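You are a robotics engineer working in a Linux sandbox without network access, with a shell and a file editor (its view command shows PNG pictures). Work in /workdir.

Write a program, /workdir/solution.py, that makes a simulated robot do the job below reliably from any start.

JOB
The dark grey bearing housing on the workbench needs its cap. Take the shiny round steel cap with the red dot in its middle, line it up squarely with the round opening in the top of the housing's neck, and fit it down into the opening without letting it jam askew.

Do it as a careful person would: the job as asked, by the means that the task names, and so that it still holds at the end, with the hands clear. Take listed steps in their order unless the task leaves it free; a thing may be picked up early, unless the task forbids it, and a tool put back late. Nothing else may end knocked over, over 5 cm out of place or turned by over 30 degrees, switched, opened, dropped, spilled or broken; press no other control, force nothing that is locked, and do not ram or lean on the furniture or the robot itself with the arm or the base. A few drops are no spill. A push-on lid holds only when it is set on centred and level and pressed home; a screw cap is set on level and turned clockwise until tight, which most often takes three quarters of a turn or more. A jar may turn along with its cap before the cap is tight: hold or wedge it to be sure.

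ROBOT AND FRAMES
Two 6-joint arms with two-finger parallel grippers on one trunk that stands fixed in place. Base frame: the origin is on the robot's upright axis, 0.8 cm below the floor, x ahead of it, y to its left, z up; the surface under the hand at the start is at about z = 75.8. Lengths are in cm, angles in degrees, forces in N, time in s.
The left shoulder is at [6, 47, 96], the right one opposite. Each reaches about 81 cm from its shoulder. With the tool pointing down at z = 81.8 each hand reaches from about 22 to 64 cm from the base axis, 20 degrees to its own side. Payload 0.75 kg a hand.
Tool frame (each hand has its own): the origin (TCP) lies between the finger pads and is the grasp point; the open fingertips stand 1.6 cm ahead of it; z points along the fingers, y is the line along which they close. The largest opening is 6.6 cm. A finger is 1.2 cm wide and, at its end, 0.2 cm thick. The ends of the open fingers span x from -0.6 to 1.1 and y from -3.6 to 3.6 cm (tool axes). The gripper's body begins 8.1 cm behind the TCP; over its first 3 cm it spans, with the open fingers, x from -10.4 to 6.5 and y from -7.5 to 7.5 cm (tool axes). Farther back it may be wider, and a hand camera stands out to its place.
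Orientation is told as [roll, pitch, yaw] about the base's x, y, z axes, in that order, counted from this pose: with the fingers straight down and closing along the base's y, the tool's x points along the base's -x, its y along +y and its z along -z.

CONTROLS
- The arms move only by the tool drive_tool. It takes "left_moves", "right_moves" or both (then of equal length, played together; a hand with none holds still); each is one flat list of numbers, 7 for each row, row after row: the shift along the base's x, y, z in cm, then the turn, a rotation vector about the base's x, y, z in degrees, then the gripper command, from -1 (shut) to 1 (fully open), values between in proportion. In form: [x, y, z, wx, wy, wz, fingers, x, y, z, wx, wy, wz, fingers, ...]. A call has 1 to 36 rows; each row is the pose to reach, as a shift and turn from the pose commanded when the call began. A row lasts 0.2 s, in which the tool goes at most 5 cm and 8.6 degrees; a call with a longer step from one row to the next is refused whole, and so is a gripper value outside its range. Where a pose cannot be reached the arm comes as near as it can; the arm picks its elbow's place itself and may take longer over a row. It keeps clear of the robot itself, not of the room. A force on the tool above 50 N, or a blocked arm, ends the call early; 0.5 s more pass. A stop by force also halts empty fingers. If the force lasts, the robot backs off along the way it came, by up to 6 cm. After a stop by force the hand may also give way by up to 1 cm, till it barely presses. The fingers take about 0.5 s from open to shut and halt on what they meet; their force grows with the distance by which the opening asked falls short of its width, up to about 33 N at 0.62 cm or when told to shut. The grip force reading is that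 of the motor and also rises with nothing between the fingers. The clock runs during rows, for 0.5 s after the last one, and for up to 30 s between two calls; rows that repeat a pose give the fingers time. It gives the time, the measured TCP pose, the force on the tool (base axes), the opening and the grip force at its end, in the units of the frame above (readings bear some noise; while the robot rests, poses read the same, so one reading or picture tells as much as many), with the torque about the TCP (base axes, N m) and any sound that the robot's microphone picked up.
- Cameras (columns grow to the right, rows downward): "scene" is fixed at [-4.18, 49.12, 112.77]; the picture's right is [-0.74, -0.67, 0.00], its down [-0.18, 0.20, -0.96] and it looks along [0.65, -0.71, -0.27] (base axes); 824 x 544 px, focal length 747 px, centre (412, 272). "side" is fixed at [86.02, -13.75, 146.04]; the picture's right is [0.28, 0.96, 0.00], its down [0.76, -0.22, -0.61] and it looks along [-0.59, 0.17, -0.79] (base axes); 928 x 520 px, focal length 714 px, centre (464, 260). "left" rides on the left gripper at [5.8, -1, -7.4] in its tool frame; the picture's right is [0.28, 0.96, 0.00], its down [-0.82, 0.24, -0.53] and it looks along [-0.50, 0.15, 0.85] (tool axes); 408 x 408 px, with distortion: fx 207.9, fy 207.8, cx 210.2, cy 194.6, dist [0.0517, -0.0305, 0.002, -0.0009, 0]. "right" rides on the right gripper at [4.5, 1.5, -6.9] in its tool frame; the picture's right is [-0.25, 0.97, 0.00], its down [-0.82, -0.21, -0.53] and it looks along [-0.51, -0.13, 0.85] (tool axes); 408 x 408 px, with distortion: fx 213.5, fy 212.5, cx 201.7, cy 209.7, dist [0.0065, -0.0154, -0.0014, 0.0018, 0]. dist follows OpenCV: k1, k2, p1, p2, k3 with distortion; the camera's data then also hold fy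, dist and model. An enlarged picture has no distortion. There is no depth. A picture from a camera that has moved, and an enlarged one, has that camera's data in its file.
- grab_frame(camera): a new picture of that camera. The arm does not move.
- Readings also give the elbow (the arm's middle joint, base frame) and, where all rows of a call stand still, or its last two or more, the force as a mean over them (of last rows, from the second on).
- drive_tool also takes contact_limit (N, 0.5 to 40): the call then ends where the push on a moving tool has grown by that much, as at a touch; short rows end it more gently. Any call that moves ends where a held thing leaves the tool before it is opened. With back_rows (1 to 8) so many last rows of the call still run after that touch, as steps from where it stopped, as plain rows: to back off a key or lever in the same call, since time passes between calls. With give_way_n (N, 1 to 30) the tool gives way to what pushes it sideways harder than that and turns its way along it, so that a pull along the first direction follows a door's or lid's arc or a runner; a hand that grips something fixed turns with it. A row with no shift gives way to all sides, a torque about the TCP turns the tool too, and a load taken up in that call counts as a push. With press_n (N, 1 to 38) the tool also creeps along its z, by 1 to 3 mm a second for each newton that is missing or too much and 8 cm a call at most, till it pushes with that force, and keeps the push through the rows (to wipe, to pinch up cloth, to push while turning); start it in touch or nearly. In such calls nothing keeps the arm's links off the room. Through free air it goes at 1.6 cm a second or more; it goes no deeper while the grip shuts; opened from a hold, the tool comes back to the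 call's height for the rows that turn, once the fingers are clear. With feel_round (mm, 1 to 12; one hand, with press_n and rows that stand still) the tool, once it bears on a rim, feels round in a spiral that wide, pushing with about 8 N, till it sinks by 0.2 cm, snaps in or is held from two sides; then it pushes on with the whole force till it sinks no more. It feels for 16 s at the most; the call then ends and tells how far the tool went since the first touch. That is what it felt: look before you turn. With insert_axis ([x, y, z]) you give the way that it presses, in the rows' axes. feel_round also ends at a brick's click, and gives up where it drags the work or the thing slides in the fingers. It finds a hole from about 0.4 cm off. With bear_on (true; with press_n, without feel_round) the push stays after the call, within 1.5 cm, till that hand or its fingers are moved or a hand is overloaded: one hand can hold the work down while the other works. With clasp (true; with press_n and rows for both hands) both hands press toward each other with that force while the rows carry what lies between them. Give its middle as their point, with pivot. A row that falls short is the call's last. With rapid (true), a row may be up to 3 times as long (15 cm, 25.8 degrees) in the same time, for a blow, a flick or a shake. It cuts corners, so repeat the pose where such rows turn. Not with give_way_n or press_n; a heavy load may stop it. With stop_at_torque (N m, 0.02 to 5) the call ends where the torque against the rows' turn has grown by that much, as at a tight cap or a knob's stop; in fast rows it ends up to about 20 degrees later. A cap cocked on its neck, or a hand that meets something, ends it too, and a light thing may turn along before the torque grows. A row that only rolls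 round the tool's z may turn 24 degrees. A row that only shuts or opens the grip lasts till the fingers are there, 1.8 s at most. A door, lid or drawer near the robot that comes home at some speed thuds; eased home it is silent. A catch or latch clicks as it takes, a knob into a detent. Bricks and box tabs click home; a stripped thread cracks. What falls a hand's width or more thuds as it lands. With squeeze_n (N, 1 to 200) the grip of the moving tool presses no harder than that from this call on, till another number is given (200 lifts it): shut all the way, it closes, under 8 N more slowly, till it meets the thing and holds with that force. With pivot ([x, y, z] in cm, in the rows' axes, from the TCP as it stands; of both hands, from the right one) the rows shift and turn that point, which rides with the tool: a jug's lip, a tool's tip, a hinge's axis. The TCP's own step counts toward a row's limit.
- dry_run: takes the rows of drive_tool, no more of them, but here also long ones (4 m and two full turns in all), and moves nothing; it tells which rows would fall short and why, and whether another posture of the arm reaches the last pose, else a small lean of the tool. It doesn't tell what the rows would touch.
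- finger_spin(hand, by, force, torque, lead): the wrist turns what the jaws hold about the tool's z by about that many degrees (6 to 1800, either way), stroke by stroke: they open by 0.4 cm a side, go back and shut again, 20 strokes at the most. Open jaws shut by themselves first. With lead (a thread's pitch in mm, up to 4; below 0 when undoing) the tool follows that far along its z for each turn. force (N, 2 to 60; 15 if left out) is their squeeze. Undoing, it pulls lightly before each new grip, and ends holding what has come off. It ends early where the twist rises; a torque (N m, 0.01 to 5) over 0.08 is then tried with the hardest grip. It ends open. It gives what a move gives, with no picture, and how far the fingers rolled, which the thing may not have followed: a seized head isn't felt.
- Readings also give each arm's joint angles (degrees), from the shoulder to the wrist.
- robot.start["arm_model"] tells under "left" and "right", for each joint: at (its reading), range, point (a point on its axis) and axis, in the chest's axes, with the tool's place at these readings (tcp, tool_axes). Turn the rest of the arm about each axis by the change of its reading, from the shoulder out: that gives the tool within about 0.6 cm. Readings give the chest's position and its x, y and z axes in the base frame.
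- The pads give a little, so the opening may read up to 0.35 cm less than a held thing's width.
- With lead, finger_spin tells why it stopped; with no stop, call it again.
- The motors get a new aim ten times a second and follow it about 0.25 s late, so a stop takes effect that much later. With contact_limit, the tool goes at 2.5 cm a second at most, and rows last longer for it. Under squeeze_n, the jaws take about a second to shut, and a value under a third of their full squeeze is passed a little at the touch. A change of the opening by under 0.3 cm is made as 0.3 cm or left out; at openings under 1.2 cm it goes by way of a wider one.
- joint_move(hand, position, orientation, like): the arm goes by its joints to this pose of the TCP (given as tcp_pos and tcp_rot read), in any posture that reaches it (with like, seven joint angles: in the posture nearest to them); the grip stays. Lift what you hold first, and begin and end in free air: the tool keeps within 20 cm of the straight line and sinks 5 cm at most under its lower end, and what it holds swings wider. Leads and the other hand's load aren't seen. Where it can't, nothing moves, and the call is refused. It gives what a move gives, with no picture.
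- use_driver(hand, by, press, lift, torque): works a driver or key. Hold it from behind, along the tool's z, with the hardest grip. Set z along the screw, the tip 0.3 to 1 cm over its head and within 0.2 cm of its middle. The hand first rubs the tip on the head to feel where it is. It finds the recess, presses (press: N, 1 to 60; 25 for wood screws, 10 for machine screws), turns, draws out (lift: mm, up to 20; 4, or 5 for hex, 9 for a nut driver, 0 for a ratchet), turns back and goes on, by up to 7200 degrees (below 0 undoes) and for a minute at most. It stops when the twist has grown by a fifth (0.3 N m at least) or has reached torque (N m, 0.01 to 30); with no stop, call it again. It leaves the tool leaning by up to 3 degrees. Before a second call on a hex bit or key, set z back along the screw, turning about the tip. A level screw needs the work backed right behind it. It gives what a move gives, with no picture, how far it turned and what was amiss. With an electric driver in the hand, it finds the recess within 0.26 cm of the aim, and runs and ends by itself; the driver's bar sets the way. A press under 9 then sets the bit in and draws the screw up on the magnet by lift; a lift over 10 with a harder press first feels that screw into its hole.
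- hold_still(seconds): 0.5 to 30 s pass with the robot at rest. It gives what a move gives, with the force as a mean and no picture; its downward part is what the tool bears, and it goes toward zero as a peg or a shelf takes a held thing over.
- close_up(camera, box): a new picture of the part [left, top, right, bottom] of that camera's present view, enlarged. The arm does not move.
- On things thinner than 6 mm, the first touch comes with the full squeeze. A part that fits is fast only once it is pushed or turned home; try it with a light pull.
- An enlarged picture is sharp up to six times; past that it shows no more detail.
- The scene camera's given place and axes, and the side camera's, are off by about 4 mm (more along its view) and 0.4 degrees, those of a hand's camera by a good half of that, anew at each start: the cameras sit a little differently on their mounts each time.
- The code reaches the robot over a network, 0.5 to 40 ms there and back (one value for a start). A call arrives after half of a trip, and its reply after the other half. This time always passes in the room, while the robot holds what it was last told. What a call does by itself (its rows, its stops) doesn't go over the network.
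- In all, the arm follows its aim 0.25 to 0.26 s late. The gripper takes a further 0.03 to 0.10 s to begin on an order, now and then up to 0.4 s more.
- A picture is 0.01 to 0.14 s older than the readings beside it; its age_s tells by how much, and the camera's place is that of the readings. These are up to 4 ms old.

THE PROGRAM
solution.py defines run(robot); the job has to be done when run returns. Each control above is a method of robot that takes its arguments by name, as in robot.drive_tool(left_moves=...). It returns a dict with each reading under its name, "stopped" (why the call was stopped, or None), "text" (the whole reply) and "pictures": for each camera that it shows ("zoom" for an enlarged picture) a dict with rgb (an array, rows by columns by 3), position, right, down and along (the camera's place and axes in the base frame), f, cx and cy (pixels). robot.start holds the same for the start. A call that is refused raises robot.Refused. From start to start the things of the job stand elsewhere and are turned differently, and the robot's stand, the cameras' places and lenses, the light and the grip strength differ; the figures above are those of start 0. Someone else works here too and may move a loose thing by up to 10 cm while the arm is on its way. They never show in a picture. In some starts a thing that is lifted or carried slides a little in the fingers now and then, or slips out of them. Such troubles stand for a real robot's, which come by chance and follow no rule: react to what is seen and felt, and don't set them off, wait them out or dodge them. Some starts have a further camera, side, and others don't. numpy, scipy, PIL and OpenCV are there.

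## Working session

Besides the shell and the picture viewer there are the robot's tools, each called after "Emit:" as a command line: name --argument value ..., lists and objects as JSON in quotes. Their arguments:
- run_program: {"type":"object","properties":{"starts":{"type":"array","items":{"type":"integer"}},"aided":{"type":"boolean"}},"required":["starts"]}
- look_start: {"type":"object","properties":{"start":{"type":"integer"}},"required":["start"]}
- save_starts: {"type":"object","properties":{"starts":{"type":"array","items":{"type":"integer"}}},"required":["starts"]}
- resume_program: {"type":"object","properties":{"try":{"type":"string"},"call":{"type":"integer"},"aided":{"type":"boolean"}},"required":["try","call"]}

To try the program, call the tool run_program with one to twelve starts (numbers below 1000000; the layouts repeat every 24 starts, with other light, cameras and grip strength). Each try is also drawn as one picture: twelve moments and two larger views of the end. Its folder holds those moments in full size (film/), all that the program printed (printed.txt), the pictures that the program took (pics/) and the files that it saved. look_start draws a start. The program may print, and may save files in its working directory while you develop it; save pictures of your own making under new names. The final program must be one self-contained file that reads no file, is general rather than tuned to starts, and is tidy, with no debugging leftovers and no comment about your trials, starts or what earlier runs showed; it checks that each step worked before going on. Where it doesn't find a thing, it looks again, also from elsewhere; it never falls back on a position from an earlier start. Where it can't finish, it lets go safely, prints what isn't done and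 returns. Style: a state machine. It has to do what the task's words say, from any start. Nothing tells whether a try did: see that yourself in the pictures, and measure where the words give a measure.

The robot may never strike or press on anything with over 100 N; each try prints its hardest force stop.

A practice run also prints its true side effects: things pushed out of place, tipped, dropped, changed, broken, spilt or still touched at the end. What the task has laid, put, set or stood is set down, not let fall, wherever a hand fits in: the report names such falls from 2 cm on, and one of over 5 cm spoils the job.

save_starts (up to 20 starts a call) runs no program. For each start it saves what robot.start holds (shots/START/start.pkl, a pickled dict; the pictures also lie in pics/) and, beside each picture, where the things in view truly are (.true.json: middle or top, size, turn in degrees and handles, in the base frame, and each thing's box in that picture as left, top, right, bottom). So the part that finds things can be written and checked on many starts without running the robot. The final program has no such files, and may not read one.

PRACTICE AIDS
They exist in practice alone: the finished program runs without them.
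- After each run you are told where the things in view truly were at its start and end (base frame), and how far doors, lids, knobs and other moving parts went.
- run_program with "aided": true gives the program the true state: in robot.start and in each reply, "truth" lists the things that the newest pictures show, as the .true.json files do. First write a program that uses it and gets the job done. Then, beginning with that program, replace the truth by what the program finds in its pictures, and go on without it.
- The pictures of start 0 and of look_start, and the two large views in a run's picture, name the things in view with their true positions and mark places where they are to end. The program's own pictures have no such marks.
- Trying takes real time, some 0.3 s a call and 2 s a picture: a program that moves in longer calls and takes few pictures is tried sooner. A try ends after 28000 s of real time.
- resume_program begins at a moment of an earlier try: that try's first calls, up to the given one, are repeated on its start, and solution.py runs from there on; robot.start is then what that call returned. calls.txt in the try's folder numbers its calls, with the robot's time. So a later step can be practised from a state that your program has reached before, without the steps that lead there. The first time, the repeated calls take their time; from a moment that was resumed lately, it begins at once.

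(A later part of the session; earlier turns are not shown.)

View /workdir/my/a.jpg

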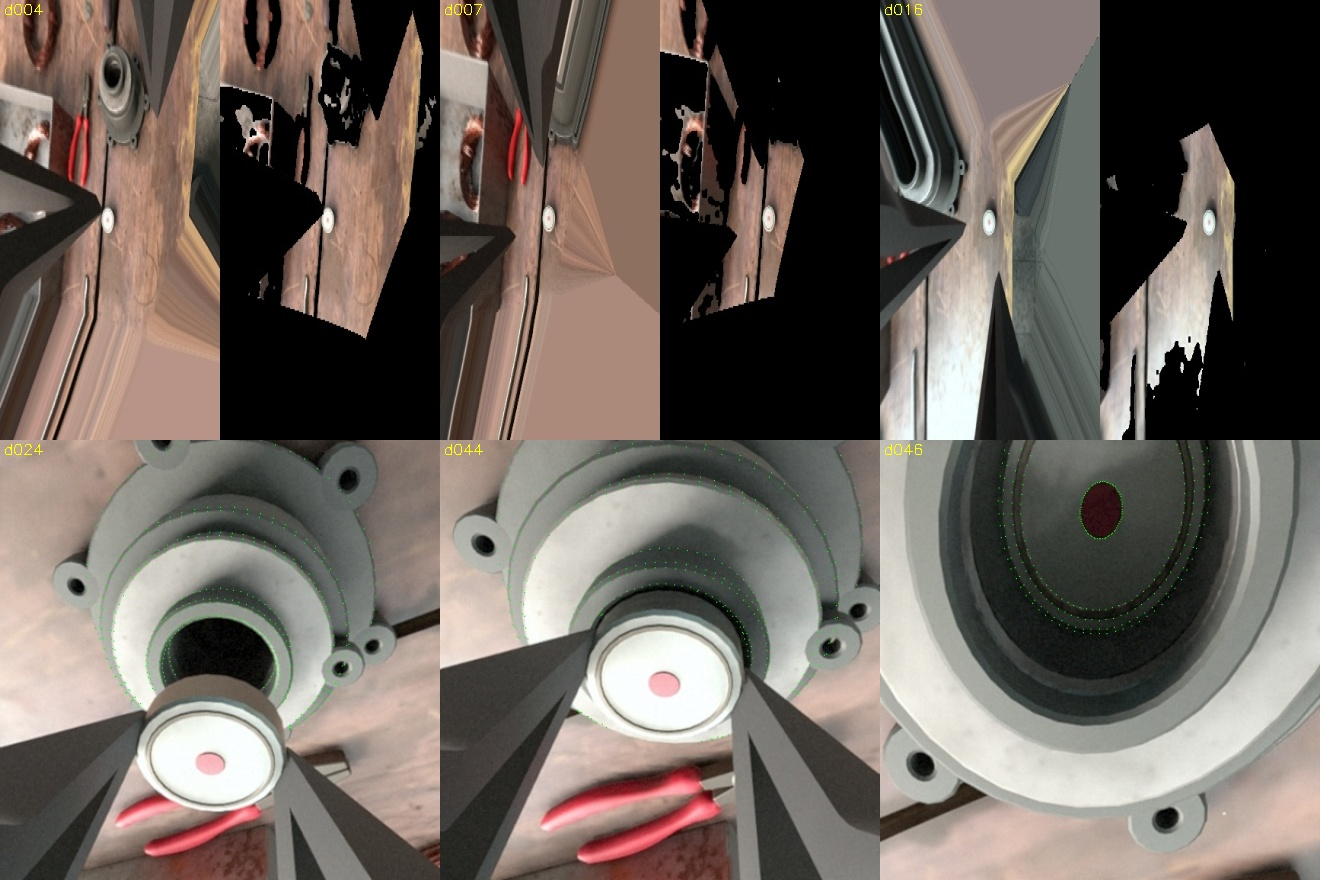

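Emit:
run_program --starts '[100,101,102,103,104,105,106,107,108,109,110,111]'

```text
start 100: the program ran to its end; ended at 51 s after 45 calls; force stops 0; side effects: none; picture: runs/013_start100/film.png
truly, at the start (base frame, cm): steel cap middle [40.9, -1.8, 76.0], turned 82.0 degrees; bearing housing bore top [40.2, 16.8, 76.9], turned 84.0 degrees; bearing housing middle [40.2, 16.8, 79.0], turned 84.0 degrees; combination pliers middle [53.3, 10.4, 76.1], turned 91.0 degrees; combination pliers handle middle [55.1, 10.5, 76.1], turned to 0.0 degrees (shut 0.0, open 32.0); bent washer middle [51.6, 32.1, 75.6], turned 128.0 degrees; bent washer's raised half middle [52.5, 31.0, 75.6], turned to 0.0 degrees (shut 0.0, open 30.0); tied copper hank middle [64.1, 2.1, 76.9], turned 97.0 degrees; tied copper hank middle [61.1, 24.9, 76.6], turned 98.0 degrees; copper scrap tray middle [68.5, -5.1, 78.2], turned 87.0 degrees
truly, at the end (base frame, cm): steel cap middle [40.2, 16.7, 77.6], turned 94.0 degrees; bearing housing bore top [40.2, 16.8, 76.9], turned 84.0 degrees; bearing housing middle [40.2, 16.8, 79.0], turned 84.0 degrees; bent washer middle [51.6, 32.1, 75.6], turned 128.0 degrees; long screwdriver middle [48.0, -33.2, 76.4], turned 119.0 degrees; bent washer's raised half middle [52.5, 31.0, 75.6], turned to 0.0 degrees (shut 0.0, open 30.0); combination pliers middle [53.3, 10.4, 76.1], turned 91.0 degrees; scrap scale tare button middle [60.2, -38.7, 77.3], slid to -0.0 (shut 0.0, open 0.2); steel hammer middle [57.1, 43.8, 76.8], turned 125.0 degrees; tied copper hank middle [61.1, 24.9, 76.6], turned 98.0 degrees; combination pliers handle middle [55.1, 10.5, 76.1], turned to 0.0 degrees (shut 0.0, open 32.0)
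truly, parts that move: combination pliers handle turns from 0 (shut) to 32 (open) degrees: 0 at the start, 0 to 0 on the way, 0 at the end; bent washer's raised half turns from 0 (shut) to 30 (open) degrees: 0 at the start, 0 to 0 on the way, 0 at the end; scrap scale tare button slides from 0 (shut) to 2 (open) mm: -0 at the start, -0 to -0 on the way, -0 at the end
   0.0 s  survey
   0.0 s  plan
   5.1 s  approach
  16.9 s  grasp
  20.6 s  carry
  26.5 s  insert
  39.1 s  release
  43.0 s  inspect
Done: the cap lies level at the bottom of the bore.

start 101: the program ran to its end; ended at 302 s after 295 calls; force stops 0; side effects: none; picture: runs/013_start101/film.png
truly, at the start (base frame, cm): steel cap middle [38.1, -8.9, 76.1], turned 96.0 degrees; bearing housing bore top [33.9, 11.4, 77.1], turned 88.0 degrees; bearing housing middle [33.9, 11.4, 79.1], turned 88.0 degrees; combination pliers middle [45.2, 2.1, 76.3], turned 88.0 degrees; combination pliers handle middle [47.0, 2.1, 76.3], turned to 0.0 degrees (shut 0.0, open 32.0); bent washer's raised half middle [51.3, 28.8, 75.8], turned to 0.0 degrees (shut 0.0, open 30.0); tied copper hank middle [58.8, -2.3, 76.9], turned 104.0 degrees; bent washer middle [52.2, 29.8, 75.8], turned 48.0 degrees; steel hammer middle [36.9, 34.5, 77.0], turned 70.0 degrees; long screwdriver middle [44.7, -33.6, 76.5], turned 109.0 degrees; copper scrap tray middle [63.9, -8.6, 78.4], turned 94.0 degrees; tied copper hank middle [61.2, 17.5, 76.6], turned 148.0 degrees; tied copper hank middle [68.1, -16.0, 76.9], turned 169.0 degrees
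truly, at the end (base frame, cm): steel cap middle [30.6, -2.9, 76.1], turned 150.0 degrees; steel hammer middle [36.9, 34.5, 77.0], turned 70.0 degrees; bearing housing middle [33.9, 11.5, 79.1], turned 88.0 degrees; long screwdriver middle [44.7, -33.6, 76.5], turned 109.0 degrees; bent washer's raised half middle [51.3, 28.8, 75.8], turned to 0.0 degrees (shut 0.0, open 30.0); bent washer middle [52.2, 29.8, 75.8], turned 48.0 degrees; scrap scale tare button middle [57.0, -42.5, 77.5], slid to -0.0 (shut 0.0, open 0.2); combination pliers middle [45.2, 2.1, 76.3], turned 88.0 degrees; combination pliers handle middle [47.0, 2.1, 76.3], turned to 0.0 degrees (shut 0.0, open 32.0); tied copper hank middle [61.2, 17.5, 76.6], turned 148.0 degrees
truly, parts that move: combination pliers handle turns from 0 (shut) to 32 (open) degrees: 0 at the start, 0 to 0 on the way, 0 at the end; bent washer's raised half turns from 0 (shut) to 30 (open) degrees: 0 at the start, 0 to 0 on the way, 0 at the end; scrap scale tare button slides from 0 (shut) to 2 (open) mm: -0 at the start, -0 to -0 on the way, -0 at the end
   0.0 s  survey
   0.0 s  plan
   5.2 s  approach
  20.6 s  grasp
  24.3 s  carry
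  34.2 s  insert
  69.3 s  recover
  71.5 s  set_down
  86.2 s  plan
  92.9 s  choose_spot
  96.4 s  approach
 107.5 s  grasp
 111.2 s  set_down
 125.9 s  plan
 130.3 s  approach
 140.6 s  grasp
 144.2 s  carry
 150.0 s  insert
 153.8 s  recover
 156.0 s  carry
 159.2 s  insert
 162.8 s  recover
 165.1 s  carry
 168.3 s  insert
 172.0 s  recover
 174.3 s  carry
 177.5 s  insert
 181.2 s  recover
 183.5 s  carry
 186.8 s  insert
 190.4 s  recover
 192.8 s  carry
 196.2 s  insert
 199.9 s  recover
 202.2 s  carry
 205.6 s  insert
 209.3 s  recover
 211.7 s  carry
 215.0 s  insert
 218.5 s  recover
 220.8 s  carry
 223.9 s  insert
 227.5 s  recover
 229.8 s  carry
 233.1 s  insert
 236.8 s  recover
 239.2 s  carry
 242.6 s  insert
 246.4 s  recover
 248.7 s  carry
 252.1 s  insert
 252.1 s  recover
 255.6 s  carry
 257.8 s  insert
 261.8 s  recover
 264.2 s  carry
 267.5 s  insert
 271.2 s  recover
 273.5 s  carry
 276.8 s  insert
NOT DONE: the cap is not in the housing.

start 102: the program ran to its end; ended at 617 s after 751 calls; force stops 6, the hardest at 61 N; side effects: none; picture: runs/013_start102/film.png
truly, at the start (base frame, cm): steel cap middle [54.0, -11.4, 75.3], turned 95.0 degrees; bearing housing bore top [48.4, 9.0, 76.3], turned 95.0 degrees; bearing housing middle [48.4, 9.0, 78.3], turned 95.0 degrees; combination pliers middle [61.8, 0.1, 75.4], turned 82.0 degrees; combination pliers handle middle [63.5, 0.0, 75.4], turned to 0.0 degrees (shut 0.0, open 32.0); bent washer's raised half middle [61.2, 25.6, 75.0], turned to 0.0 degrees (shut 0.0, open 30.0); bent washer middle [61.2, 27.0, 75.0], turned 91.0 degrees
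truly, at the end (base frame, cm): steel cap middle [36.0, 0.8, 75.3], turned 85.0 degrees; bearing housing bore top [49.4, 7.6, 76.3], turned 98.0 degrees; steel hammer middle [58.1, 38.4, 76.3], turned 137.0 degrees; bearing housing middle [49.4, 7.6, 78.3], turned 98.0 degrees; bent washer middle [61.2, 27.0, 75.0], turned 91.0 degrees; bent washer's raised half middle [61.2, 25.6, 75.0], turned to 0.0 degrees (shut 0.0, open 30.0)
truly, parts that move: combination pliers handle turns from 0 (shut) to 32 (open) degrees: 0 at the start, 0 to 0 on the way, 0 at the end; bent washer's raised half turns from 0 (shut) to 30 (open) degrees: 0 at the start, 0 to 0 on the way, 0 at the end
   0.0 s  survey
   0.0 s  plan
   5.0 s  choose_spot
   9.5 s  approach
  16.1 s  look_for_cap
  19.8 s  survey
  19.8 s  plan
  19.8 s  choose_spot
  25.4 s  approach
  37.7 s  grasp
  41.3 s  set_down
  57.1 s  plan
  63.0 s  approach
  73.3 s  grasp
  76.9 s  carry
  82.2 s  insert
 198.8 s  recover
 200.3 s  carry
 203.5 s  insert
 356.9 s  recover
 358.5 s  carry
 361.8 s  insert
 450.5 s  recover
 452.1 s  carry
 452.1 s  set_down
 466.5 s  plan
 466.5 s  approach
interrupted: stopped in row 1 (left hand): the force on the tool passed its limit at 61 N (the readings are from after the stop); the commanded pose is now the measured one
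 484.5 s  recover
 486.1 s  look_for_cap
 489.5 s  survey
 489.5 s  plan
 489.5 s  approach
interrupted: stopped in row 1 (left hand): the force on the tool passed its limit at 50 N (the readings are from after the stop); the commanded pose is now the measured one
 504.3 s  recover
 505.8 s  look_for_cap
 509.3 s  survey
 509.3 s  plan
 509.3 s  approach
interrupted: stopped in row 1 (left hand): the force on the tool passed its limit at 53 N (the readings are from after the stop); the commanded pose is now the measured one
 532.8 s  recover
 534.4 s  look_for_cap
 537.8 s  survey
 537.8 s  plan
 537.8 s  approach
interrupted: stopped in row 1 (left hand): the force on the tool passed its limit at 50 N (the readings are from after the stop); the commanded pose is now the measured one
 552.0 s  recover
 553.5 s  look_for_cap
 556.9 s  survey
 556.9 s  plan
 556.9 s  approach
interrupted: stopped in row 1 (left hand): the force on the tool passed its limit at 56 N (the readings are from after the stop); the commanded pose is now the measured one
 572.9 s  recover
 574.5 s  look_for_cap
 577.9 s  survey
 577.9 s  plan
 577.9 s  approach
interrupted: stopped in row 1 (left hand): the force on the tool passed its limit at 50 N (the readings are from after the stop); the commanded pose is now the measured one
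 593.1 s  recover
 594.6 s  look_for_cap
 598.1 s  survey
 598.1 s  plan
 598.1 s  approach
 606.1 s  look_for_cap
 609.8 s  survey
 609.8 s  plan
NOT DONE: the cap is not in the housing.

start 103: the program ran to its end; ended at 89 s after 95 calls; force stops 0; side effects: none; picture: runs/013_start103/film.png
truly, at the start (base frame, cm): 
truly, at the end (base frame, cm): 
   0.0 s  survey
   0.0 s  plan
   5.0 s  approach
  28.7 s  grasp
  32.3 s  set_down
  41.7 s  plan
  41.7 s  approach
  56.8 s  grasp
  60.4 s  carry
  66.9 s  insert
  78.3 s  release
  82.1 s  inspect
Done: the cap lies level at the bottom of the bore.

start 104: the program ran to its end; ended at 93 s after 80 calls; force stops 0; side effects: none; picture: runs/013_start104/film.png
truly, at the start (base frame, cm): steel cap middle [45.1, -12.2, 75.0], turned 94.0 degrees; bearing housing middle [42.9, 8.1, 78.0], turned 88.0 degrees; combination pliers middle [55.6, 3.0, 75.1], turned 84.0 degrees; combination pliers handle middle [57.4, 2.9, 75.1], turned to 0.0 degrees (shut 0.0, open 32.0); bent washer's raised half middle [62.9, 23.5, 74.6], turned to 0.0 degrees (shut 0.0, open 30.0); bent washer middle [63.0, 24.9, 74.6], turned 88.0 degrees
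truly, at the end (base frame, cm): steel cap middle [42.9, 8.2, 76.6], turned 166.0 degrees; bearing housing bore top [42.9, 8.1, 75.9], turned 88.0 degrees; bearing housing middle [42.9, 8.1, 78.0], turned 88.0 degrees; long screwdriver middle [51.2, -39.2, 75.4], turned 96.0 degrees; steel hammer middle [52.7, 35.9, 75.7], turned 50.0 degrees; bent washer middle [63.0, 24.9, 74.6], turned 88.0 degrees; bent washer's raised half middle [62.9, 23.5, 74.6], turned to 0.0 degrees (shut 0.0, open 30.0)
truly, parts that move: combination pliers handle turns from 0 (shut) to 32 (open) degrees: 0 at the start, 0 to 0 on the way, 0 at the end; bent washer's raised half turns from 0 (shut) to 30 (open) degrees: 0 at the start, 0 to 0 on the way, 0 at the end
   0.0 s  survey
   0.0 s  plan
   4.9 s  choose_spot
   9.6 s  approach
  15.8 s  look_for_cap
  19.3 s  survey
  19.3 s  plan
  19.3 s  choose_spot
  23.3 s  approach
  33.8 s  grasp
  37.3 s  set_down
  51.5 s  plan
  56.9 s  approach
  67.0 s  grasp
  70.6 s  carry
  76.2 s  insert
  82.8 s  release
  86.6 s  inspect
Done: the cap lies level at the bottom of the bore.

start 105: the program ran to its end; ended at 164 s after 157 calls; force stops 0; side effects: none; picture: runs/013_start105/film.png
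truly, at the start (base frame, cm): steel cap middle [45.4, -16.7, 76.3], turned 92.0 degrees; bearing housing middle [44.1, 3.7, 79.3], turned 86.0 degrees; combination pliers middle [56.2, -2.3, 76.4], turned 95.0 degrees; long screwdriver middle [53.3, -45.6, 76.7], turned 99.0 degrees; combination pliers handle middle [58.0, -2.0, 76.4], turned to 0.0 degrees (shut 0.0, open 32.0); bent washer's raised half middle [62.3, 24.3, 75.9], turned to 0.0 degrees (shut 0.0, open 30.0); scrap scale tare button middle [64.2, -51.9, 77.6], slid to -0.0 (shut 0.0, open 0.2); bent washer middle [62.2, 25.7, 75.9], turned 95.0 degrees; tied copper hank middle [68.1, -10.3, 77.1], turned 101.0 degrees; steel hammer middle [53.7, 29.0, 77.2], turned 49.0 degrees; copper scrap tray middle [73.2, -17.2, 78.6], turned 91.0 degrees; tied copper hank middle [77.4, -25.0, 77.1], turned 166.0 degrees; scrap scale middle [73.9, -48.6, 76.6], turned -104.0 degrees; tied copper hank middle [72.3, 14.1, 76.7], turned 144.0 degrees
truly, at the end (base frame, cm): steel cap middle [44.0, 3.8, 77.9], turned 143.0 degrees; bearing housing bore top [44.0, 3.9, 77.2], turned 86.0 degrees; bearing housing middle [44.0, 3.9, 79.3], turned 86.0 degrees; steel hammer middle [53.7, 29.0, 77.2], turned 49.0 degrees; bent washer middle [62.2, 25.7, 75.9], turned 95.0 degrees; bent washer's raised half middle [62.3, 24.3, 75.9], turned to 0.0 degrees (shut 0.0, open 30.0); long screwdriver middle [53.3, -45.6, 76.7], turned 99.0 degrees
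truly, parts that move: combination pliers handle turns from 0 (shut) to 32 (open) degrees: 0 at the start, 0 to 0 on the way, 0 at the end; bent washer's raised half turns from 0 (shut) to 30 (open) degrees: 0 at the start, 0 to 0 on the way, 0 at the end; scrap scale tare button slides from 0 (shut) to 2 (open) mm: -0 at the start, -0 to -0 on the way, -0 at the end
   0.0 s  survey
   0.0 s  plan
   5.2 s  choose_spot
   9.7 s  approach
  19.7 s  grasp
  23.4 s  set_down
  36.9 s  plan
  41.1 s  approach
  54.2 s  grasp
  57.9 s  carry
  63.7 s  insert
interrupted: row 1 steps farther than a row can; nothing moved
  93.7 s  recover
  96.1 s  carry
  96.1 s  set_down
 111.7 s  plan
 111.7 s  approach
 119.4 s  look_for_cap
 122.5 s  survey
 122.5 s  plan
 122.5 s  approach
 134.9 s  grasp
 138.6 s  carry
 144.4 s  insert
 152.4 s  release
 157.0 s  inspect
Done: the cap lies level at the bottom of the bore.

start 106: the program ran to its end; ended at 83 s after 85 calls; force stops 0; side effects: none; picture: runs/013_start106/film.png
truly, at the start (base frame, cm): steel cap middle [44.4, 3.1, 76.0], turned 94.0 degrees; bearing housing bore top [41.2, 22.1, 77.0], turned 90.0 degrees; bearing housing middle [41.2, 22.1, 79.0], turned 90.0 degrees; combination pliers middle [54.0, 20.6, 76.1], turned 87.0 degrees; combination pliers handle middle [55.8, 20.6, 76.1], turned to 0.0 degrees (shut 0.0, open 32.0); bent washer middle [60.7, 41.0, 75.6], turned 146.0 degrees; bent washer's raised half middle [61.9, 40.2, 75.6], turned to 0.0 degrees (shut 0.0, open 30.0); tied copper hank middle [67.0, 31.5, 76.4], turned 114.0 degrees; steel hammer middle [55.0, 47.5, 76.9], turned 87.0 degrees; tied copper hank middle [67.1, 9.4, 76.8], turned 105.0 degrees
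truly, at the end (base frame, cm): steel cap middle [41.2, 22.1, 77.6], turned 76.0 degrees; bearing housing bore top [41.2, 22.1, 77.0], turned 90.0 degrees; bearing housing middle [41.2, 22.1, 79.0], turned 90.0 degrees; combination pliers middle [54.0, 20.6, 76.1], turned 87.0 degrees; combination pliers handle middle [55.8, 20.6, 76.1], turned to 0.0 degrees (shut 0.0, open 32.0); long screwdriver middle [57.0, -28.1, 76.4], turned 116.0 degrees; bent washer middle [60.7, 41.0, 75.6], turned 146.0 degrees; bent washer's raised half middle [61.9, 40.2, 75.6], turned to 0.0 degrees (shut 0.0, open 30.0); steel hammer middle [55.0, 47.5, 76.9], turned 87.0 degrees
truly, parts that move: combination pliers handle turns from 0 (shut) to 32 (open) degrees: 0 at the start, 0 to 0 on the way, 0 at the end; bent washer's raised half turns from 0 (shut) to 30 (open) degrees: 0 at the start, 0 to 0 on the way, 0 at the end
   0.0 s  survey
   0.0 s  plan
   5.0 s  approach
  15.3 s  grasp
  18.9 s  set_down
  28.1 s  plan
  28.1 s  approach
  41.5 s  grasp
  45.1 s  carry
  50.9 s  insert
interrupted: row 1 steps farther than a row can; nothing moved
  57.8 s  recover
  60.0 s  carry
  63.6 s  insert
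  72.2 s  release
  76.0 s  inspect
Done: the cap lies level at the bottom of the bore.

start 107: the program crashed; ended at 84 s after 83 calls; force stops 0; side effects: none; picture: runs/013_start107/film.png
truly, at the start (base frame, cm): steel cap middle [45.4, -10.7, 76.2], turned 90.0 degrees; bearing housing bore top [42.0, 8.0, 77.1], turned 91.0 degrees; bearing housing middle [42.0, 8.0, 79.2], turned 91.0 degrees; combination pliers middle [53.0, 2.7, 76.3], turned 71.0 degrees; combination pliers handle middle [54.7, 2.2, 76.3], turned to 0.0 degrees (shut 0.0, open 32.0); long screwdriver middle [54.1, -36.3, 76.6], turned 82.0 degrees; steel hammer middle [51.8, 27.2, 77.1], turned 108.0 degrees; tied copper hank middle [67.7, -6.6, 76.9], turned 99.0 degrees; copper scrap tray middle [72.6, -14.0, 78.2], turned 89.0 degrees
truly, at the end (base frame, cm): steel cap middle [42.1, 8.0, 77.8], turned 114.0 degrees; bearing housing middle [42.0, 8.0, 79.2], turned 91.0 degrees; combination pliers middle [53.0, 2.7, 76.3], turned 71.0 degrees; combination pliers handle middle [54.7, 2.2, 76.3], turned to 0.0 degrees (shut 0.0, open 32.0); tied copper hank middle [67.7, -6.6, 76.9], turned 99.0 degrees; tied copper hank middle [70.6, 13.6, 76.6], turned 108.0 degrees; steel hammer middle [51.8, 27.2, 77.1], turned 108.0 degrees; bent washer's raised half middle [64.6, 28.5, 75.8], turned to 0.0 degrees (shut 0.0, open 30.0); bent washer middle [63.8, 29.6, 75.8], turned 125.0 degrees; copper scrap tray middle [72.6, -14.0, 78.2], turned 89.0 degrees; long screwdriver middle [54.1, -36.3, 76.6], turned 82.0 degrees; tied copper hank middle [76.5, -22.5, 76.9], turned 164.0 degrees; long steel drift middle [84.6, -16.2, 81.3], turned 89.0 degrees
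truly, parts that move: combination pliers handle turns from 0 (shut) to 32 (open) degrees: 0 at the start, 0 to 0 on the way, 0 at the end; bent washer's raised half turns from 0 (shut) to 30 (open) degrees: 0 at the start, 0 to 0 on the way, 0 at the end
   0.0 s  survey
   0.0 s  plan
   5.0 s  choose_spot
   9.7 s  approach
  17.3 s  look_for_cap
  20.8 s  survey
  20.8 s  plan
  27.1 s  approach
  37.7 s  grasp
  41.2 s  set_down
  49.8 s  plan
  49.8 s  approach
  59.3 s  grasp
  62.9 s  carry
  68.4 s  insert
  78.6 s  release
  82.3 s  inspect
Traceback (most recent call last):
  File "solution.py", line 1121, in run
    Job(robot).run()
    ~~~~~~~~~~~~~~^^
  File "solution.py", line 757, in run
    state = state()
  File "solution.py", line 953, in inspect
    fingers = view.behind(arm.camera.in_front(view))
              ^^^^^^^^^^^
AttributeError: 'NoneType' object has no attribute 'behind'

start 108: the program crashed; ended at 192 s after 187 calls; force stops 0; side effects: none; picture: runs/013_start108/film.png
truly, at the start (base frame, cm): steel cap middle [50.1, -7.3, 75.4], turned 88.0 degrees; bearing housing bore top [48.0, 12.9, 76.4], turned 84.0 degrees; bearing housing middle [48.0, 12.9, 78.4], turned 84.0 degrees; combination pliers middle [60.1, 7.9, 75.5], turned 57.0 degrees; combination pliers handle middle [61.6, 7.0, 75.5], turned to 0.0 degrees (shut 0.0, open 32.0); bent washer's raised half middle [70.0, 26.8, 75.0], turned to 0.0 degrees (shut 0.0, open 30.0); bent washer middle [70.2, 28.2, 75.0], turned 80.0 degrees; long screwdriver middle [53.1, -36.4, 75.8], turned 97.0 degrees
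truly, at the end (base frame, cm): steel cap middle [48.0, 12.9, 77.0], turned 125.0 degrees; bearing housing bore top [48.0, 12.9, 76.4], turned 84.0 degrees; bearing housing middle [48.0, 12.9, 78.4], turned 84.0 degrees; combination pliers middle [60.1, 7.9, 75.5], turned 57.0 degrees; combination pliers handle middle [61.6, 7.0, 75.5], turned to 0.0 degrees (shut 0.0, open 32.0); tied copper hank middle [72.4, -3.3, 76.3], turned 95.0 degrees; bent washer's raised half middle [70.0, 26.8, 75.0], turned to 0.0 degrees (shut 0.0, open 30.0); tied copper hank middle [78.7, 15.9, 75.9], turned 160.0 degrees; copper scrap tray middle [76.7, -11.2, 77.8], turned 85.0 degrees; long screwdriver middle [53.1, -36.4, 75.8], turned 97.0 degrees; steel hammer middle [59.9, 40.9, 76.2], turned 68.0 degrees; tied copper hank middle [79.8, -20.0, 76.3], turned 160.0 degrees; long steel drift middle [88.4, -14.3, 81.2], turned 85.0 degrees
truly, parts that move: combination pliers handle turns from 0 (shut) to 32 (open) degrees: 0 at the start, 0 to 0 on the way, 0 at the end; bent washer's raised half turns from 0 (shut) to 30 (open) degrees: 0 at the start, 0 to 0 on the way, 0 at the end
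   0.0 s  survey
   0.0 s  plan
   5.1 s  choose_spot
   9.8 s  approach
  17.5 s  look_for_cap
  21.1 s  survey
  21.1 s  plan
  21.1 s  choose_spot
  26.2 s  approach
  36.2 s  grasp
  39.9 s  set_down
  54.1 s  plan
  60.0 s  approach
  74.1 s  grasp
  77.8 s  carry
  83.4 s  insert
interrupted: row 1 steps farther than a row can; nothing moved
  96.0 s  recover
  98.3 s  carry
 102.0 s  insert
interrupted: row 1 steps farther than a row can; nothing moved
 117.8 s  recover
 120.1 s  carry
 120.1 s  set_down
interrupted: stopped in row 9 (left hand): the held thing left the tool; the commanded pose is now the measured one
 128.2 s  recover
 129.9 s  look_for_cap
 134.9 s  survey
 134.9 s  plan
 134.9 s  approach
 145.1 s  grasp
 148.7 s  carry
interrupted: stopped in row 7 (left hand): the held thing left the tool; the commanded pose is now the measured one
 152.0 s  recover
 153.6 s  look_for_cap
 157.0 s  survey
 157.0 s  plan
 157.0 s  approach
 169.2 s  grasp
 172.8 s  carry
 178.5 s  insert
 186.7 s  release
 190.6 s  inspect
Traceback (most recent call last):
  File "solution.py", line 1121, in run
    Job(robot).run()
    ~~~~~~~~~~~~~~^^
  File "solution.py", line 757, in run
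    state = state()
  File "solution.py", line 953, in inspect
    fingers = view.behind(arm.camera.in_front(view))
              ^^^^^^^^^^^
AttributeError: 'NoneType' object has no attribute 'behind'

start 109: the program ran to its end; ended at 102 s after 84 calls; force stops 0; side effects: none; picture: runs/013_start109/film.png
truly, at the start (base frame, cm): steel cap middle [44.5, -7.2, 75.3], turned 90.0 degrees; bearing housing bore top [44.7, 10.8, 76.2], turned 86.0 degrees; bearing housing middle [44.7, 10.8, 78.3], turned 86.0 degrees; combination pliers middle [56.5, 7.1, 75.4], turned 73.0 degrees; bent washer middle [58.3, 26.1, 74.9], turned 125.0 degrees; bent washer's raised half middle [59.1, 25.0, 74.9], turned to 0.0 degrees (shut 0.0, open 30.0); combination pliers handle middle [58.3, 6.7, 75.4], turned to 0.0 degrees (shut 0.0, open 32.0); tied copper hank middle [73.5, 13.7, 75.9], turned 111.0 degrees; tied copper hank middle [66.7, -4.7, 76.1], turned 94.0 degrees; steel hammer middle [57.4, 39.3, 76.2], turned 63.0 degrees
truly, at the end (base frame, cm): steel cap middle [44.7, 10.9, 76.9], turned 149.0 degrees; bearing housing bore top [44.7, 10.8, 76.2], turned 86.0 degrees; bearing housing middle [44.7, 10.8, 78.3], turned 86.0 degrees; bent washer middle [58.3, 26.1, 74.9], turned 125.0 degrees; long screwdriver middle [49.1, -41.0, 75.7], turned 117.0 degrees; bent washer's raised half middle [59.1, 25.0, 74.9], turned to 0.0 degrees (shut 0.0, open 30.0); combination pliers middle [56.5, 7.1, 75.4], turned 73.0 degrees; steel hammer middle [57.4, 39.3, 76.2], turned 63.0 degrees; scrap scale tare button middle [61.9, -46.2, 76.6], slid to -0.0 (shut 0.0, open 0.2)
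truly, parts that move: bent washer's raised half turns from 0 (shut) to 30 (open) degrees: 0 at the start, 0 to 0 on the way, 0 at the end; combination pliers handle turns from 0 (shut) to 32 (open) degrees: 0 at the start, 0 to 0 on the way, 0 at the end; scrap scale tare button slides from 0 (shut) to 2 (open) mm: -0 at the start, -0 to -0 on the way, -0 at the end
   0.0 s  survey
   0.0 s  plan
   5.7 s  choose_spot
  10.4 s  approach
  16.5 s  look_for_cap
  20.2 s  survey
  20.2 s  plan
  25.6 s  approach
  40.8 s  grasp
  44.5 s  carry
interrupted: stopped in row 5 (left hand): the held thing left the tool; the commanded pose is now the measured one
  47.5 s  recover
  49.1 s  look_for_cap
  52.6 s  survey
  52.6 s  plan
  52.6 s  approach
  69.6 s  grasp
  73.3 s  carry
  81.2 s  insert
  90.3 s  release
  94.2 s  inspect
Done: the cap lies level at the bottom of the bore.

start 110: the program crashed; ended at 80 s after 85 calls; force stops 0; side effects: none; picture: runs/013_start110/film.png
truly, at the start (base frame, cm): steel cap middle [46.1, -18.0, 76.0], turned 83.0 degrees; long screwdriver middle [51.7, -46.5, 76.4], turned 65.0 degrees; bearing housing middle [46.8, 1.9, 79.0], turned 87.0 degrees; combination pliers middle [58.4, -4.9, 76.1], turned 93.0 degrees; combination pliers handle middle [60.1, -4.7, 76.1], turned to 0.0 degrees (shut 0.0, open 32.0); tied copper hank middle [69.8, -13.2, 76.8], turned 99.0 degrees; copper scrap tray middle [74.6, -20.5, 78.1], turned 89.0 degrees; tied copper hank middle [78.4, -28.9, 76.8], turned 164.0 degrees; bent washer's raised half middle [58.5, 14.8, 75.6], turned to 0.0 degrees (shut 0.0, open 30.0); bent washer middle [59.6, 15.6, 75.6], turned 37.0 degrees
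truly, at the end (base frame, cm): steel cap middle [46.9, 1.8, 77.6], turned 87.0 degrees; bearing housing middle [46.8, 1.8, 79.0], turned 87.0 degrees; bent washer's raised half middle [58.5, 14.8, 75.6], turned to 0.0 degrees (shut 0.0, open 30.0); combination pliers middle [58.4, -4.9, 76.1], turned 93.0 degrees; bent washer middle [59.6, 15.6, 75.6], turned 37.0 degrees; combination pliers handle middle [60.1, -4.7, 76.1], turned to 0.0 degrees (shut 0.0, open 32.0); tied copper hank middle [72.1, 11.5, 76.6], turned 103.0 degrees; tied copper hank middle [69.8, -13.2, 76.8], turned 99.0 degrees; steel hammer middle [51.2, 27.5, 76.9], turned 57.0 degrees; copper scrap tray middle [74.6, -20.5, 78.1], turned 89.0 degrees
truly, parts that move: combination pliers handle turns from 0 (shut) to 32 (open) degrees: 0 at the start, 0 to 0 on the way, 0 at the end; bent washer's raised half turns from 0 (shut) to 30 (open) degrees: 0 at the start, 0 to 0 on the way, 0 at the end
   0.0 s  survey
   0.0 s  plan
   5.1 s  approach
  12.1 s  look_for_cap
  15.6 s  survey
  15.6 s  plan
  15.6 s  approach
  26.3 s  grasp
  30.0 s  carry
  37.0 s  insert
  40.8 s  recover
  43.2 s  carry
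  46.5 s  insert
  74.4 s  release
  78.2 s  inspect
Traceback (most recent call last):
  File "solution.py", line 1121, in run
    Job(robot).run()
    ~~~~~~~~~~~~~~^^
  File "solution.py", line 757, in run
    state = state()
  File "solution.py", line 953, in inspect
    fingers = view.behind(arm.camera.in_front(view))
              ^^^^^^^^^^^
AttributeError: 'NoneType' object has no attribute 'behind'

start 111: the program ran to its end; ended at 81 s after 71 calls; force stops 0; side effects: none; picture: runs/013_start111/film.png
truly, at the start (base frame, cm): 
truly, at the end (base frame, cm): steel cap middle [44.5, 9.6, 77.8], turned 121.0 degrees; bearing housing middle [44.6, 9.6, 79.2], turned 88.0 degrees; steel hammer middle [52.5, 32.1, 77.0], turned 58.0 degrees; long screwdriver middle [53.5, -38.8, 76.6], turned 95.0 degrees; combination pliers middle [53.7, 0.2, 76.3], turned 76.0 degrees
truly, parts that move: combination pliers handle turns from 0 (shut) to 32 (open) degrees: 0 at the start, 0 to 0 on the way, 0 at the end; bent washer's raised half turns from 0 (shut) to 30 (open) degrees: 0 at the start, 0 to 0 on the way, 0 at the end
   0.0 s  survey
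   0.0 s  plan
   5.0 s  choose_spot
   9.7 s  approach
  19.6 s  grasp
  23.2 s  set_down
  35.9 s  plan
  41.4 s  approach
  52.4 s  grasp
  56.0 s  carry
  61.4 s  insert
  70.8 s  release
  74.6 s  inspect
Done: the cap lies level at the bottom of the bore.
```

```bash
cd /workdir; awk '$1<72 || ($1>140 && $1<160)' runs/013_start101/log.txt | grep -v -E "nudge" | cut -c1-190 | grep -v "^[3-6].*held"
```

```text
0.0 STATE survey 
0.0 measure side housing P([33.64 11.23 83.35] [-0.001  0.001  1.   ] s0.79) #1
0.0 measure side cap P([37.78 -9.07 77.29] [-0.002  0.001  1.   ] s0.90) #2
0.0 STATE plan 
0.0 plan (0 21) (18 0) 
5.2 move right [ 29.99 -29.14  99.98] [0.04 0.06 0.64] [ 1.18  0.25 -0.25] 
5.2 STATE approach 
10.5 move left [37.78 -9.07 86.85] [-0.21  0.5  -1.24] [ 0.79  1.44 -0.32] 
10.5 measure side housing P([33.61 11.24 83.4 ] [-0.002  0.001  1.   ] s0.40) #3
10.5 measure left cap P([38.53 -8.53 76.72] [ 0.012 -0.003  1.   ] s0.84) #4
10.5 map 0.07 -0.00 #5
10.5 grasp left (18 0) [0.1  0.29 1.62] 0.78 
13.8 move left [38.65 -8.57 79.74] [ 0.05 -0.21  0.23] [-0.5  -0.31 -0.3 ] 
13.8 measure left cap P([38.66 -8.56 76.74] [0.001 0.003 1.   ] s0.87) #6
15.8 move left [38.67 -8.54 77.34] [-0.1  -0.03  0.03] [-0.35  0.03  0.16] 
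15.8 measure left cap P([38.69 -8.53 76.74] [-0.002  0.002  1.   ] s0.86) #7
20.6 measure left cap P([38.66 -8.52 76.75] [ 0.    -0.001  1.   ] s0.87) #8
20.6 miss [0.14 0.   0.02] -0.06 
20.6 STATE grasp 
22.8 shut 3.85 
24.3 move left [38.55 -8.41 77.92] [ 0.    0.18 -0.58] [ 0.49 -0.04  0.19] 
24.3 held P([38.65 -8.37 77.95] [ 0.    -0.007  1.   ] s0.86) P([-0.39  0.01 -0.55] [-0.316 -0.003 -0.949] s0.86) 3.85 #9
24.3 STATE carry 
24.3 measure side housing P([33.64 11.22 83.34] [-0.002  0.001  1.   ] s0.31) #10
24.3 measure scene housing P([34.86  9.69 84.51] [-0.001 -0.023  1.   ] s0.17) #11
24.3 measure side housing P([ 62.39 -12.76  82.5 ] [ 0.    -0.012  1.   ] s0.24) #12
24.3 measure side housing P([53.57 18.05 84.85] [ 0.056 -0.053  0.997] s0.22) #13
24.3 measure side housing P([53.3  -1.14 81.83] [0.024 0.052 0.998] s0.13) #14
24.3 measure scene housing P([28.68  7.89 83.63] [-0.039  0.043  0.998] s0.18) #15
24.3 measure scene housing P([34.35 10.5  83.01] [0.005 0.002 1.   ] s0.36) #16
31.2 move left [38.55 -8.22 86.51] [ 0.05 -0.07  0.06] [0.21 0.24 0.27] 
34.2 move left [34.23 10.64 86.57] [ 0.14 -0.53  1.13] [-1.35 -0.65 -0.66] 
34.2 bore P([34.29 11.9  82.7 ] [ 0.004 -0.002  1.   ] s0.70) #19
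34.2 STATE insert 
34.2 bore P([34.31 11.88 82.7 ] [ 0.001 -0.001  1.   ] s0.76) #21
34.2 INS off 1.92 gap 4.44 tilt 1.71 deepest -0.25 P([-0.39  0.01 -0.54] [-0.316 -0.003 -0.949] s0.79) 
38.3 move left [34.18 12.02 84.16] [0.07 0.03 0.2 ] [-0.23 -0.25 -0.21] 
38.3 bore P([34.33 11.93 82.74] [-0.    -0.001  1.   ] s0.73) #23
38.3 INS off 0.02 gap 1.05 tilt 0.25 deepest -0.24 P([-0.37  0.01 -0.56] [-0.317 -0.001 -0.948] s0.77) 
48.2 bore P([34.33 11.95 82.73] [ 0.    -0.002  1.   ] s0.71) #25
48.2 INS off 0.10 gap 0.20 tilt 0.03 deepest -0.25 P([-0.38  0.01 -0.56] [-0.317 -0.001 -0.948] s0.77) 
48.2 bore P([34.34 11.92 82.72] [-0.  0.  1.] s0.72) #27
48.2 INS off 0.25 gap 0.15 tilt 0.46 deepest -0.24 P([-0.38  0.01 -0.55] [-0.316 -0.003 -0.949] s0.77) 
48.2 bore P([34.34 11.92 82.72] [-0.001  0.001  1.   ] s0.70) #29
48.2 INS off 0.24 gap 0.15 tilt 0.50 deepest -0.24 P([-0.38  0.01 -0.56] [-0.316 -0.003 -0.949] s0.76) 
48.2 bore P([34.34 11.92 82.72] [-0.001  0.001  1.   ] s0.72) #31
48.2 INS off 0.25 gap 0.15 tilt 0.59 deepest -0.24 P([-0.38  0.01 -0.56] [-0.317 -0.003 -0.948] s0.77) 
60.2 bore P([34.32 11.91 82.72] [ 0.    -0.001  1.   ] s0.72) #33
60.2 INS off 0.03 gap 0.28 tilt 0.50 deepest -0.25 P([-0.38  0.01 -0.56] [-0.317  0.    -0.948] s0.78) 
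62.6 bore P([34.34 11.93 82.74] [-0.002  0.001  1.   ] s0.72) #35
62.6 INS off 0.17 gap -0.11 tilt 3.19 deepest -0.25 P([-0.38  0.01 -0.55] [-0.312 -0.    -0.95 ] s0.77) 
67.0 bore P([34.3  11.94 82.72] [-0.001 -0.     1.   ] s0.73) #37
67.0 INS off 0.06 gap 0.30 tilt 1.66 deepest -0.25 P([-0.38  0.01 -0.56] [-0.304  0.002 -0.953] s0.74) 
69.3 bore P([34.33 11.96 82.72] [-0.001 -0.     1.   ] s0.71) #39
69.3 STATE recover 
71.5 move left [34.21 12.05 84.96] [-0.06  0.22 -0.6 ] [0.35 0.52 0.34] 
71.5 held P([34.3  12.11 84.99] [ 0.11  -0.142  0.984] s0.85) P([-0.43  0.   -0.56] [-0.463 -0.    -0.886] s0.85) 3.85 #40
71.5 STATE set_down 
140.6 measure left cap P([31.26 -2.63 76.74] [-0. -0.  1.] s0.93) #59
140.6 miss [-0.03  0.12 -0.06] 0.06 
140.6 STATE grasp 
142.7 shut 3.82 
144.2 move left [31.31 -2.46 77.77] [-0.1   0.24 -0.51] [ 0.76  0.28 -0.1 ] 
144.2 held P([31.29 -2.4  78.03] [ 0.008 -0.01   1.   ] s0.91) P([-0.18  0.   -0.79] [-0.004  0.007 -1.   ] s0.91) 3.82 #60
144.2 STATE carry 
144.2 measure side housing P([33.38 11.38 83.77] [-0.008 -0.004  1.   ] s0.22) #61
144.2 measure scene housing P([34.35 10.47 83.03] [0.003 0.004 1.   ] s0.58) #62
147.6 move left [31.21 -2.22 86.53] [ 0.04 -0.09  0.03] [-0.18 -0.09  0.3 ] 
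150.0 move left [34.25 10.62 86.44] [ 0.34 -0.4   0.78] [-0.69 -0.47 -0.62] 
150.0 held P([34.64 10.12 88.  ] [-0.008  0.017  1.   ] s0.90) P([-0.18  0.01 -0.79] [ 0.     0.011 -1.   ] s0.90) 3.82 #63
150.0 held P([34.65 10.12 88.  ] [-0.009  0.019  1.   ] s0.82) P([-0.18  0.01 -0.79] [ 0.002  0.011 -1.   ] s0.82) 3.82 #64
150.0 bore P([34.29 11.9  82.73] [ 0.003 -0.001  1.   ] s0.66) #65
150.0 STATE insert 
150.0 held P([34.65 10.12 88.  ] [-0.012  0.019  1.   ] s0.87) P([-0.18  0.01 -0.79] [ 0.001  0.011 -1.   ] s0.87) 3.82 #66
150.0 bore P([34.3  11.9  82.73] [0.001 0.    1.   ] s0.74) #67
150.0 INS off 1.83 gap 4.07 tilt 1.30 deepest -0.24 P([-0.18  0.01 -0.79] [ 0.001  0.011 -1.   ] s0.87) 
153.8 move left [34.19 12.04 84.04] [-0.02  0.01  0.19] [-0.21  0.01  0.11] 
153.8 held P([34.26 11.93 85.01] [0.003 0.002 1.   ] s0.85) P([-0.17  0.01 -0.8 ] [-0.002  0.012 -1.   ] s0.85) 3.82 #68
153.8 bore P([34.31 11.91 82.74] [-0.    -0.001  1.   ] s0.74) #69
153.8 STATE recover 
156.0 move left [34.17 12.04 86.23] [-0.09  0.18 -0.4 ] [0.53 0.3  0.3 ] 
156.0 held P([34.15 12.1  86.62] [ 0.01  -0.008  1.   ] s0.90) P([-0.17  0.01 -0.79] [-0.003  0.012 -1.   ] s0.90) 3.82 #70
156.0 STATE carry 
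156.0 measure side housing P([33.61 11.27 83.36] [-0.002  0.001  1.   ] s0.60) #71
158.0 move left [34.08 12.22 86.86] [-0.    0.04  0.06] [ 0.  -0.   0.1] 
159.2 move left [33.51 11.41 86.77] [ 0.03 -0.09  0.21] [-0.38 -0.16 -0.11] 
159.2 held P([33.62 11.2  87.75] [-0.007  0.004  1.   ] s0.90) P([-0.17  0.01 -0.8 ] [-0.002  0.008 -1.   ] s0.90) 3.82 #72
159.2 held P([33.62 11.21 87.76] [-0.008  0.006  1.   ] s0.83) P([-0.17  0.01 -0.8 ] [ 0.     0.008 -1.   ] s0.83) 3.82 #73
159.2 bore P([34.3  11.91 82.75] [-0.003  0.001  1.   ] s0.59) #74
159.2 STATE insert 
159.2 held P([33.63 11.21 87.76] [-0.004  0.005  1.   ] s0.86) P([-0.17  0.01 -0.8 ] [-0.001  0.009 -1.   ] s0.86) 3.82 #75
159.2 bore P([34.3  11.91 82.74] [ 0.002 -0.001  1.   ] s0.75) #76
159.2 INS off 0.98 gap 3.82 tilt 0.49 deepest -0.23 P([-0.17  0.01 -0.8 ] [-0.001  0.009 -1.   ] s0.86) 
```

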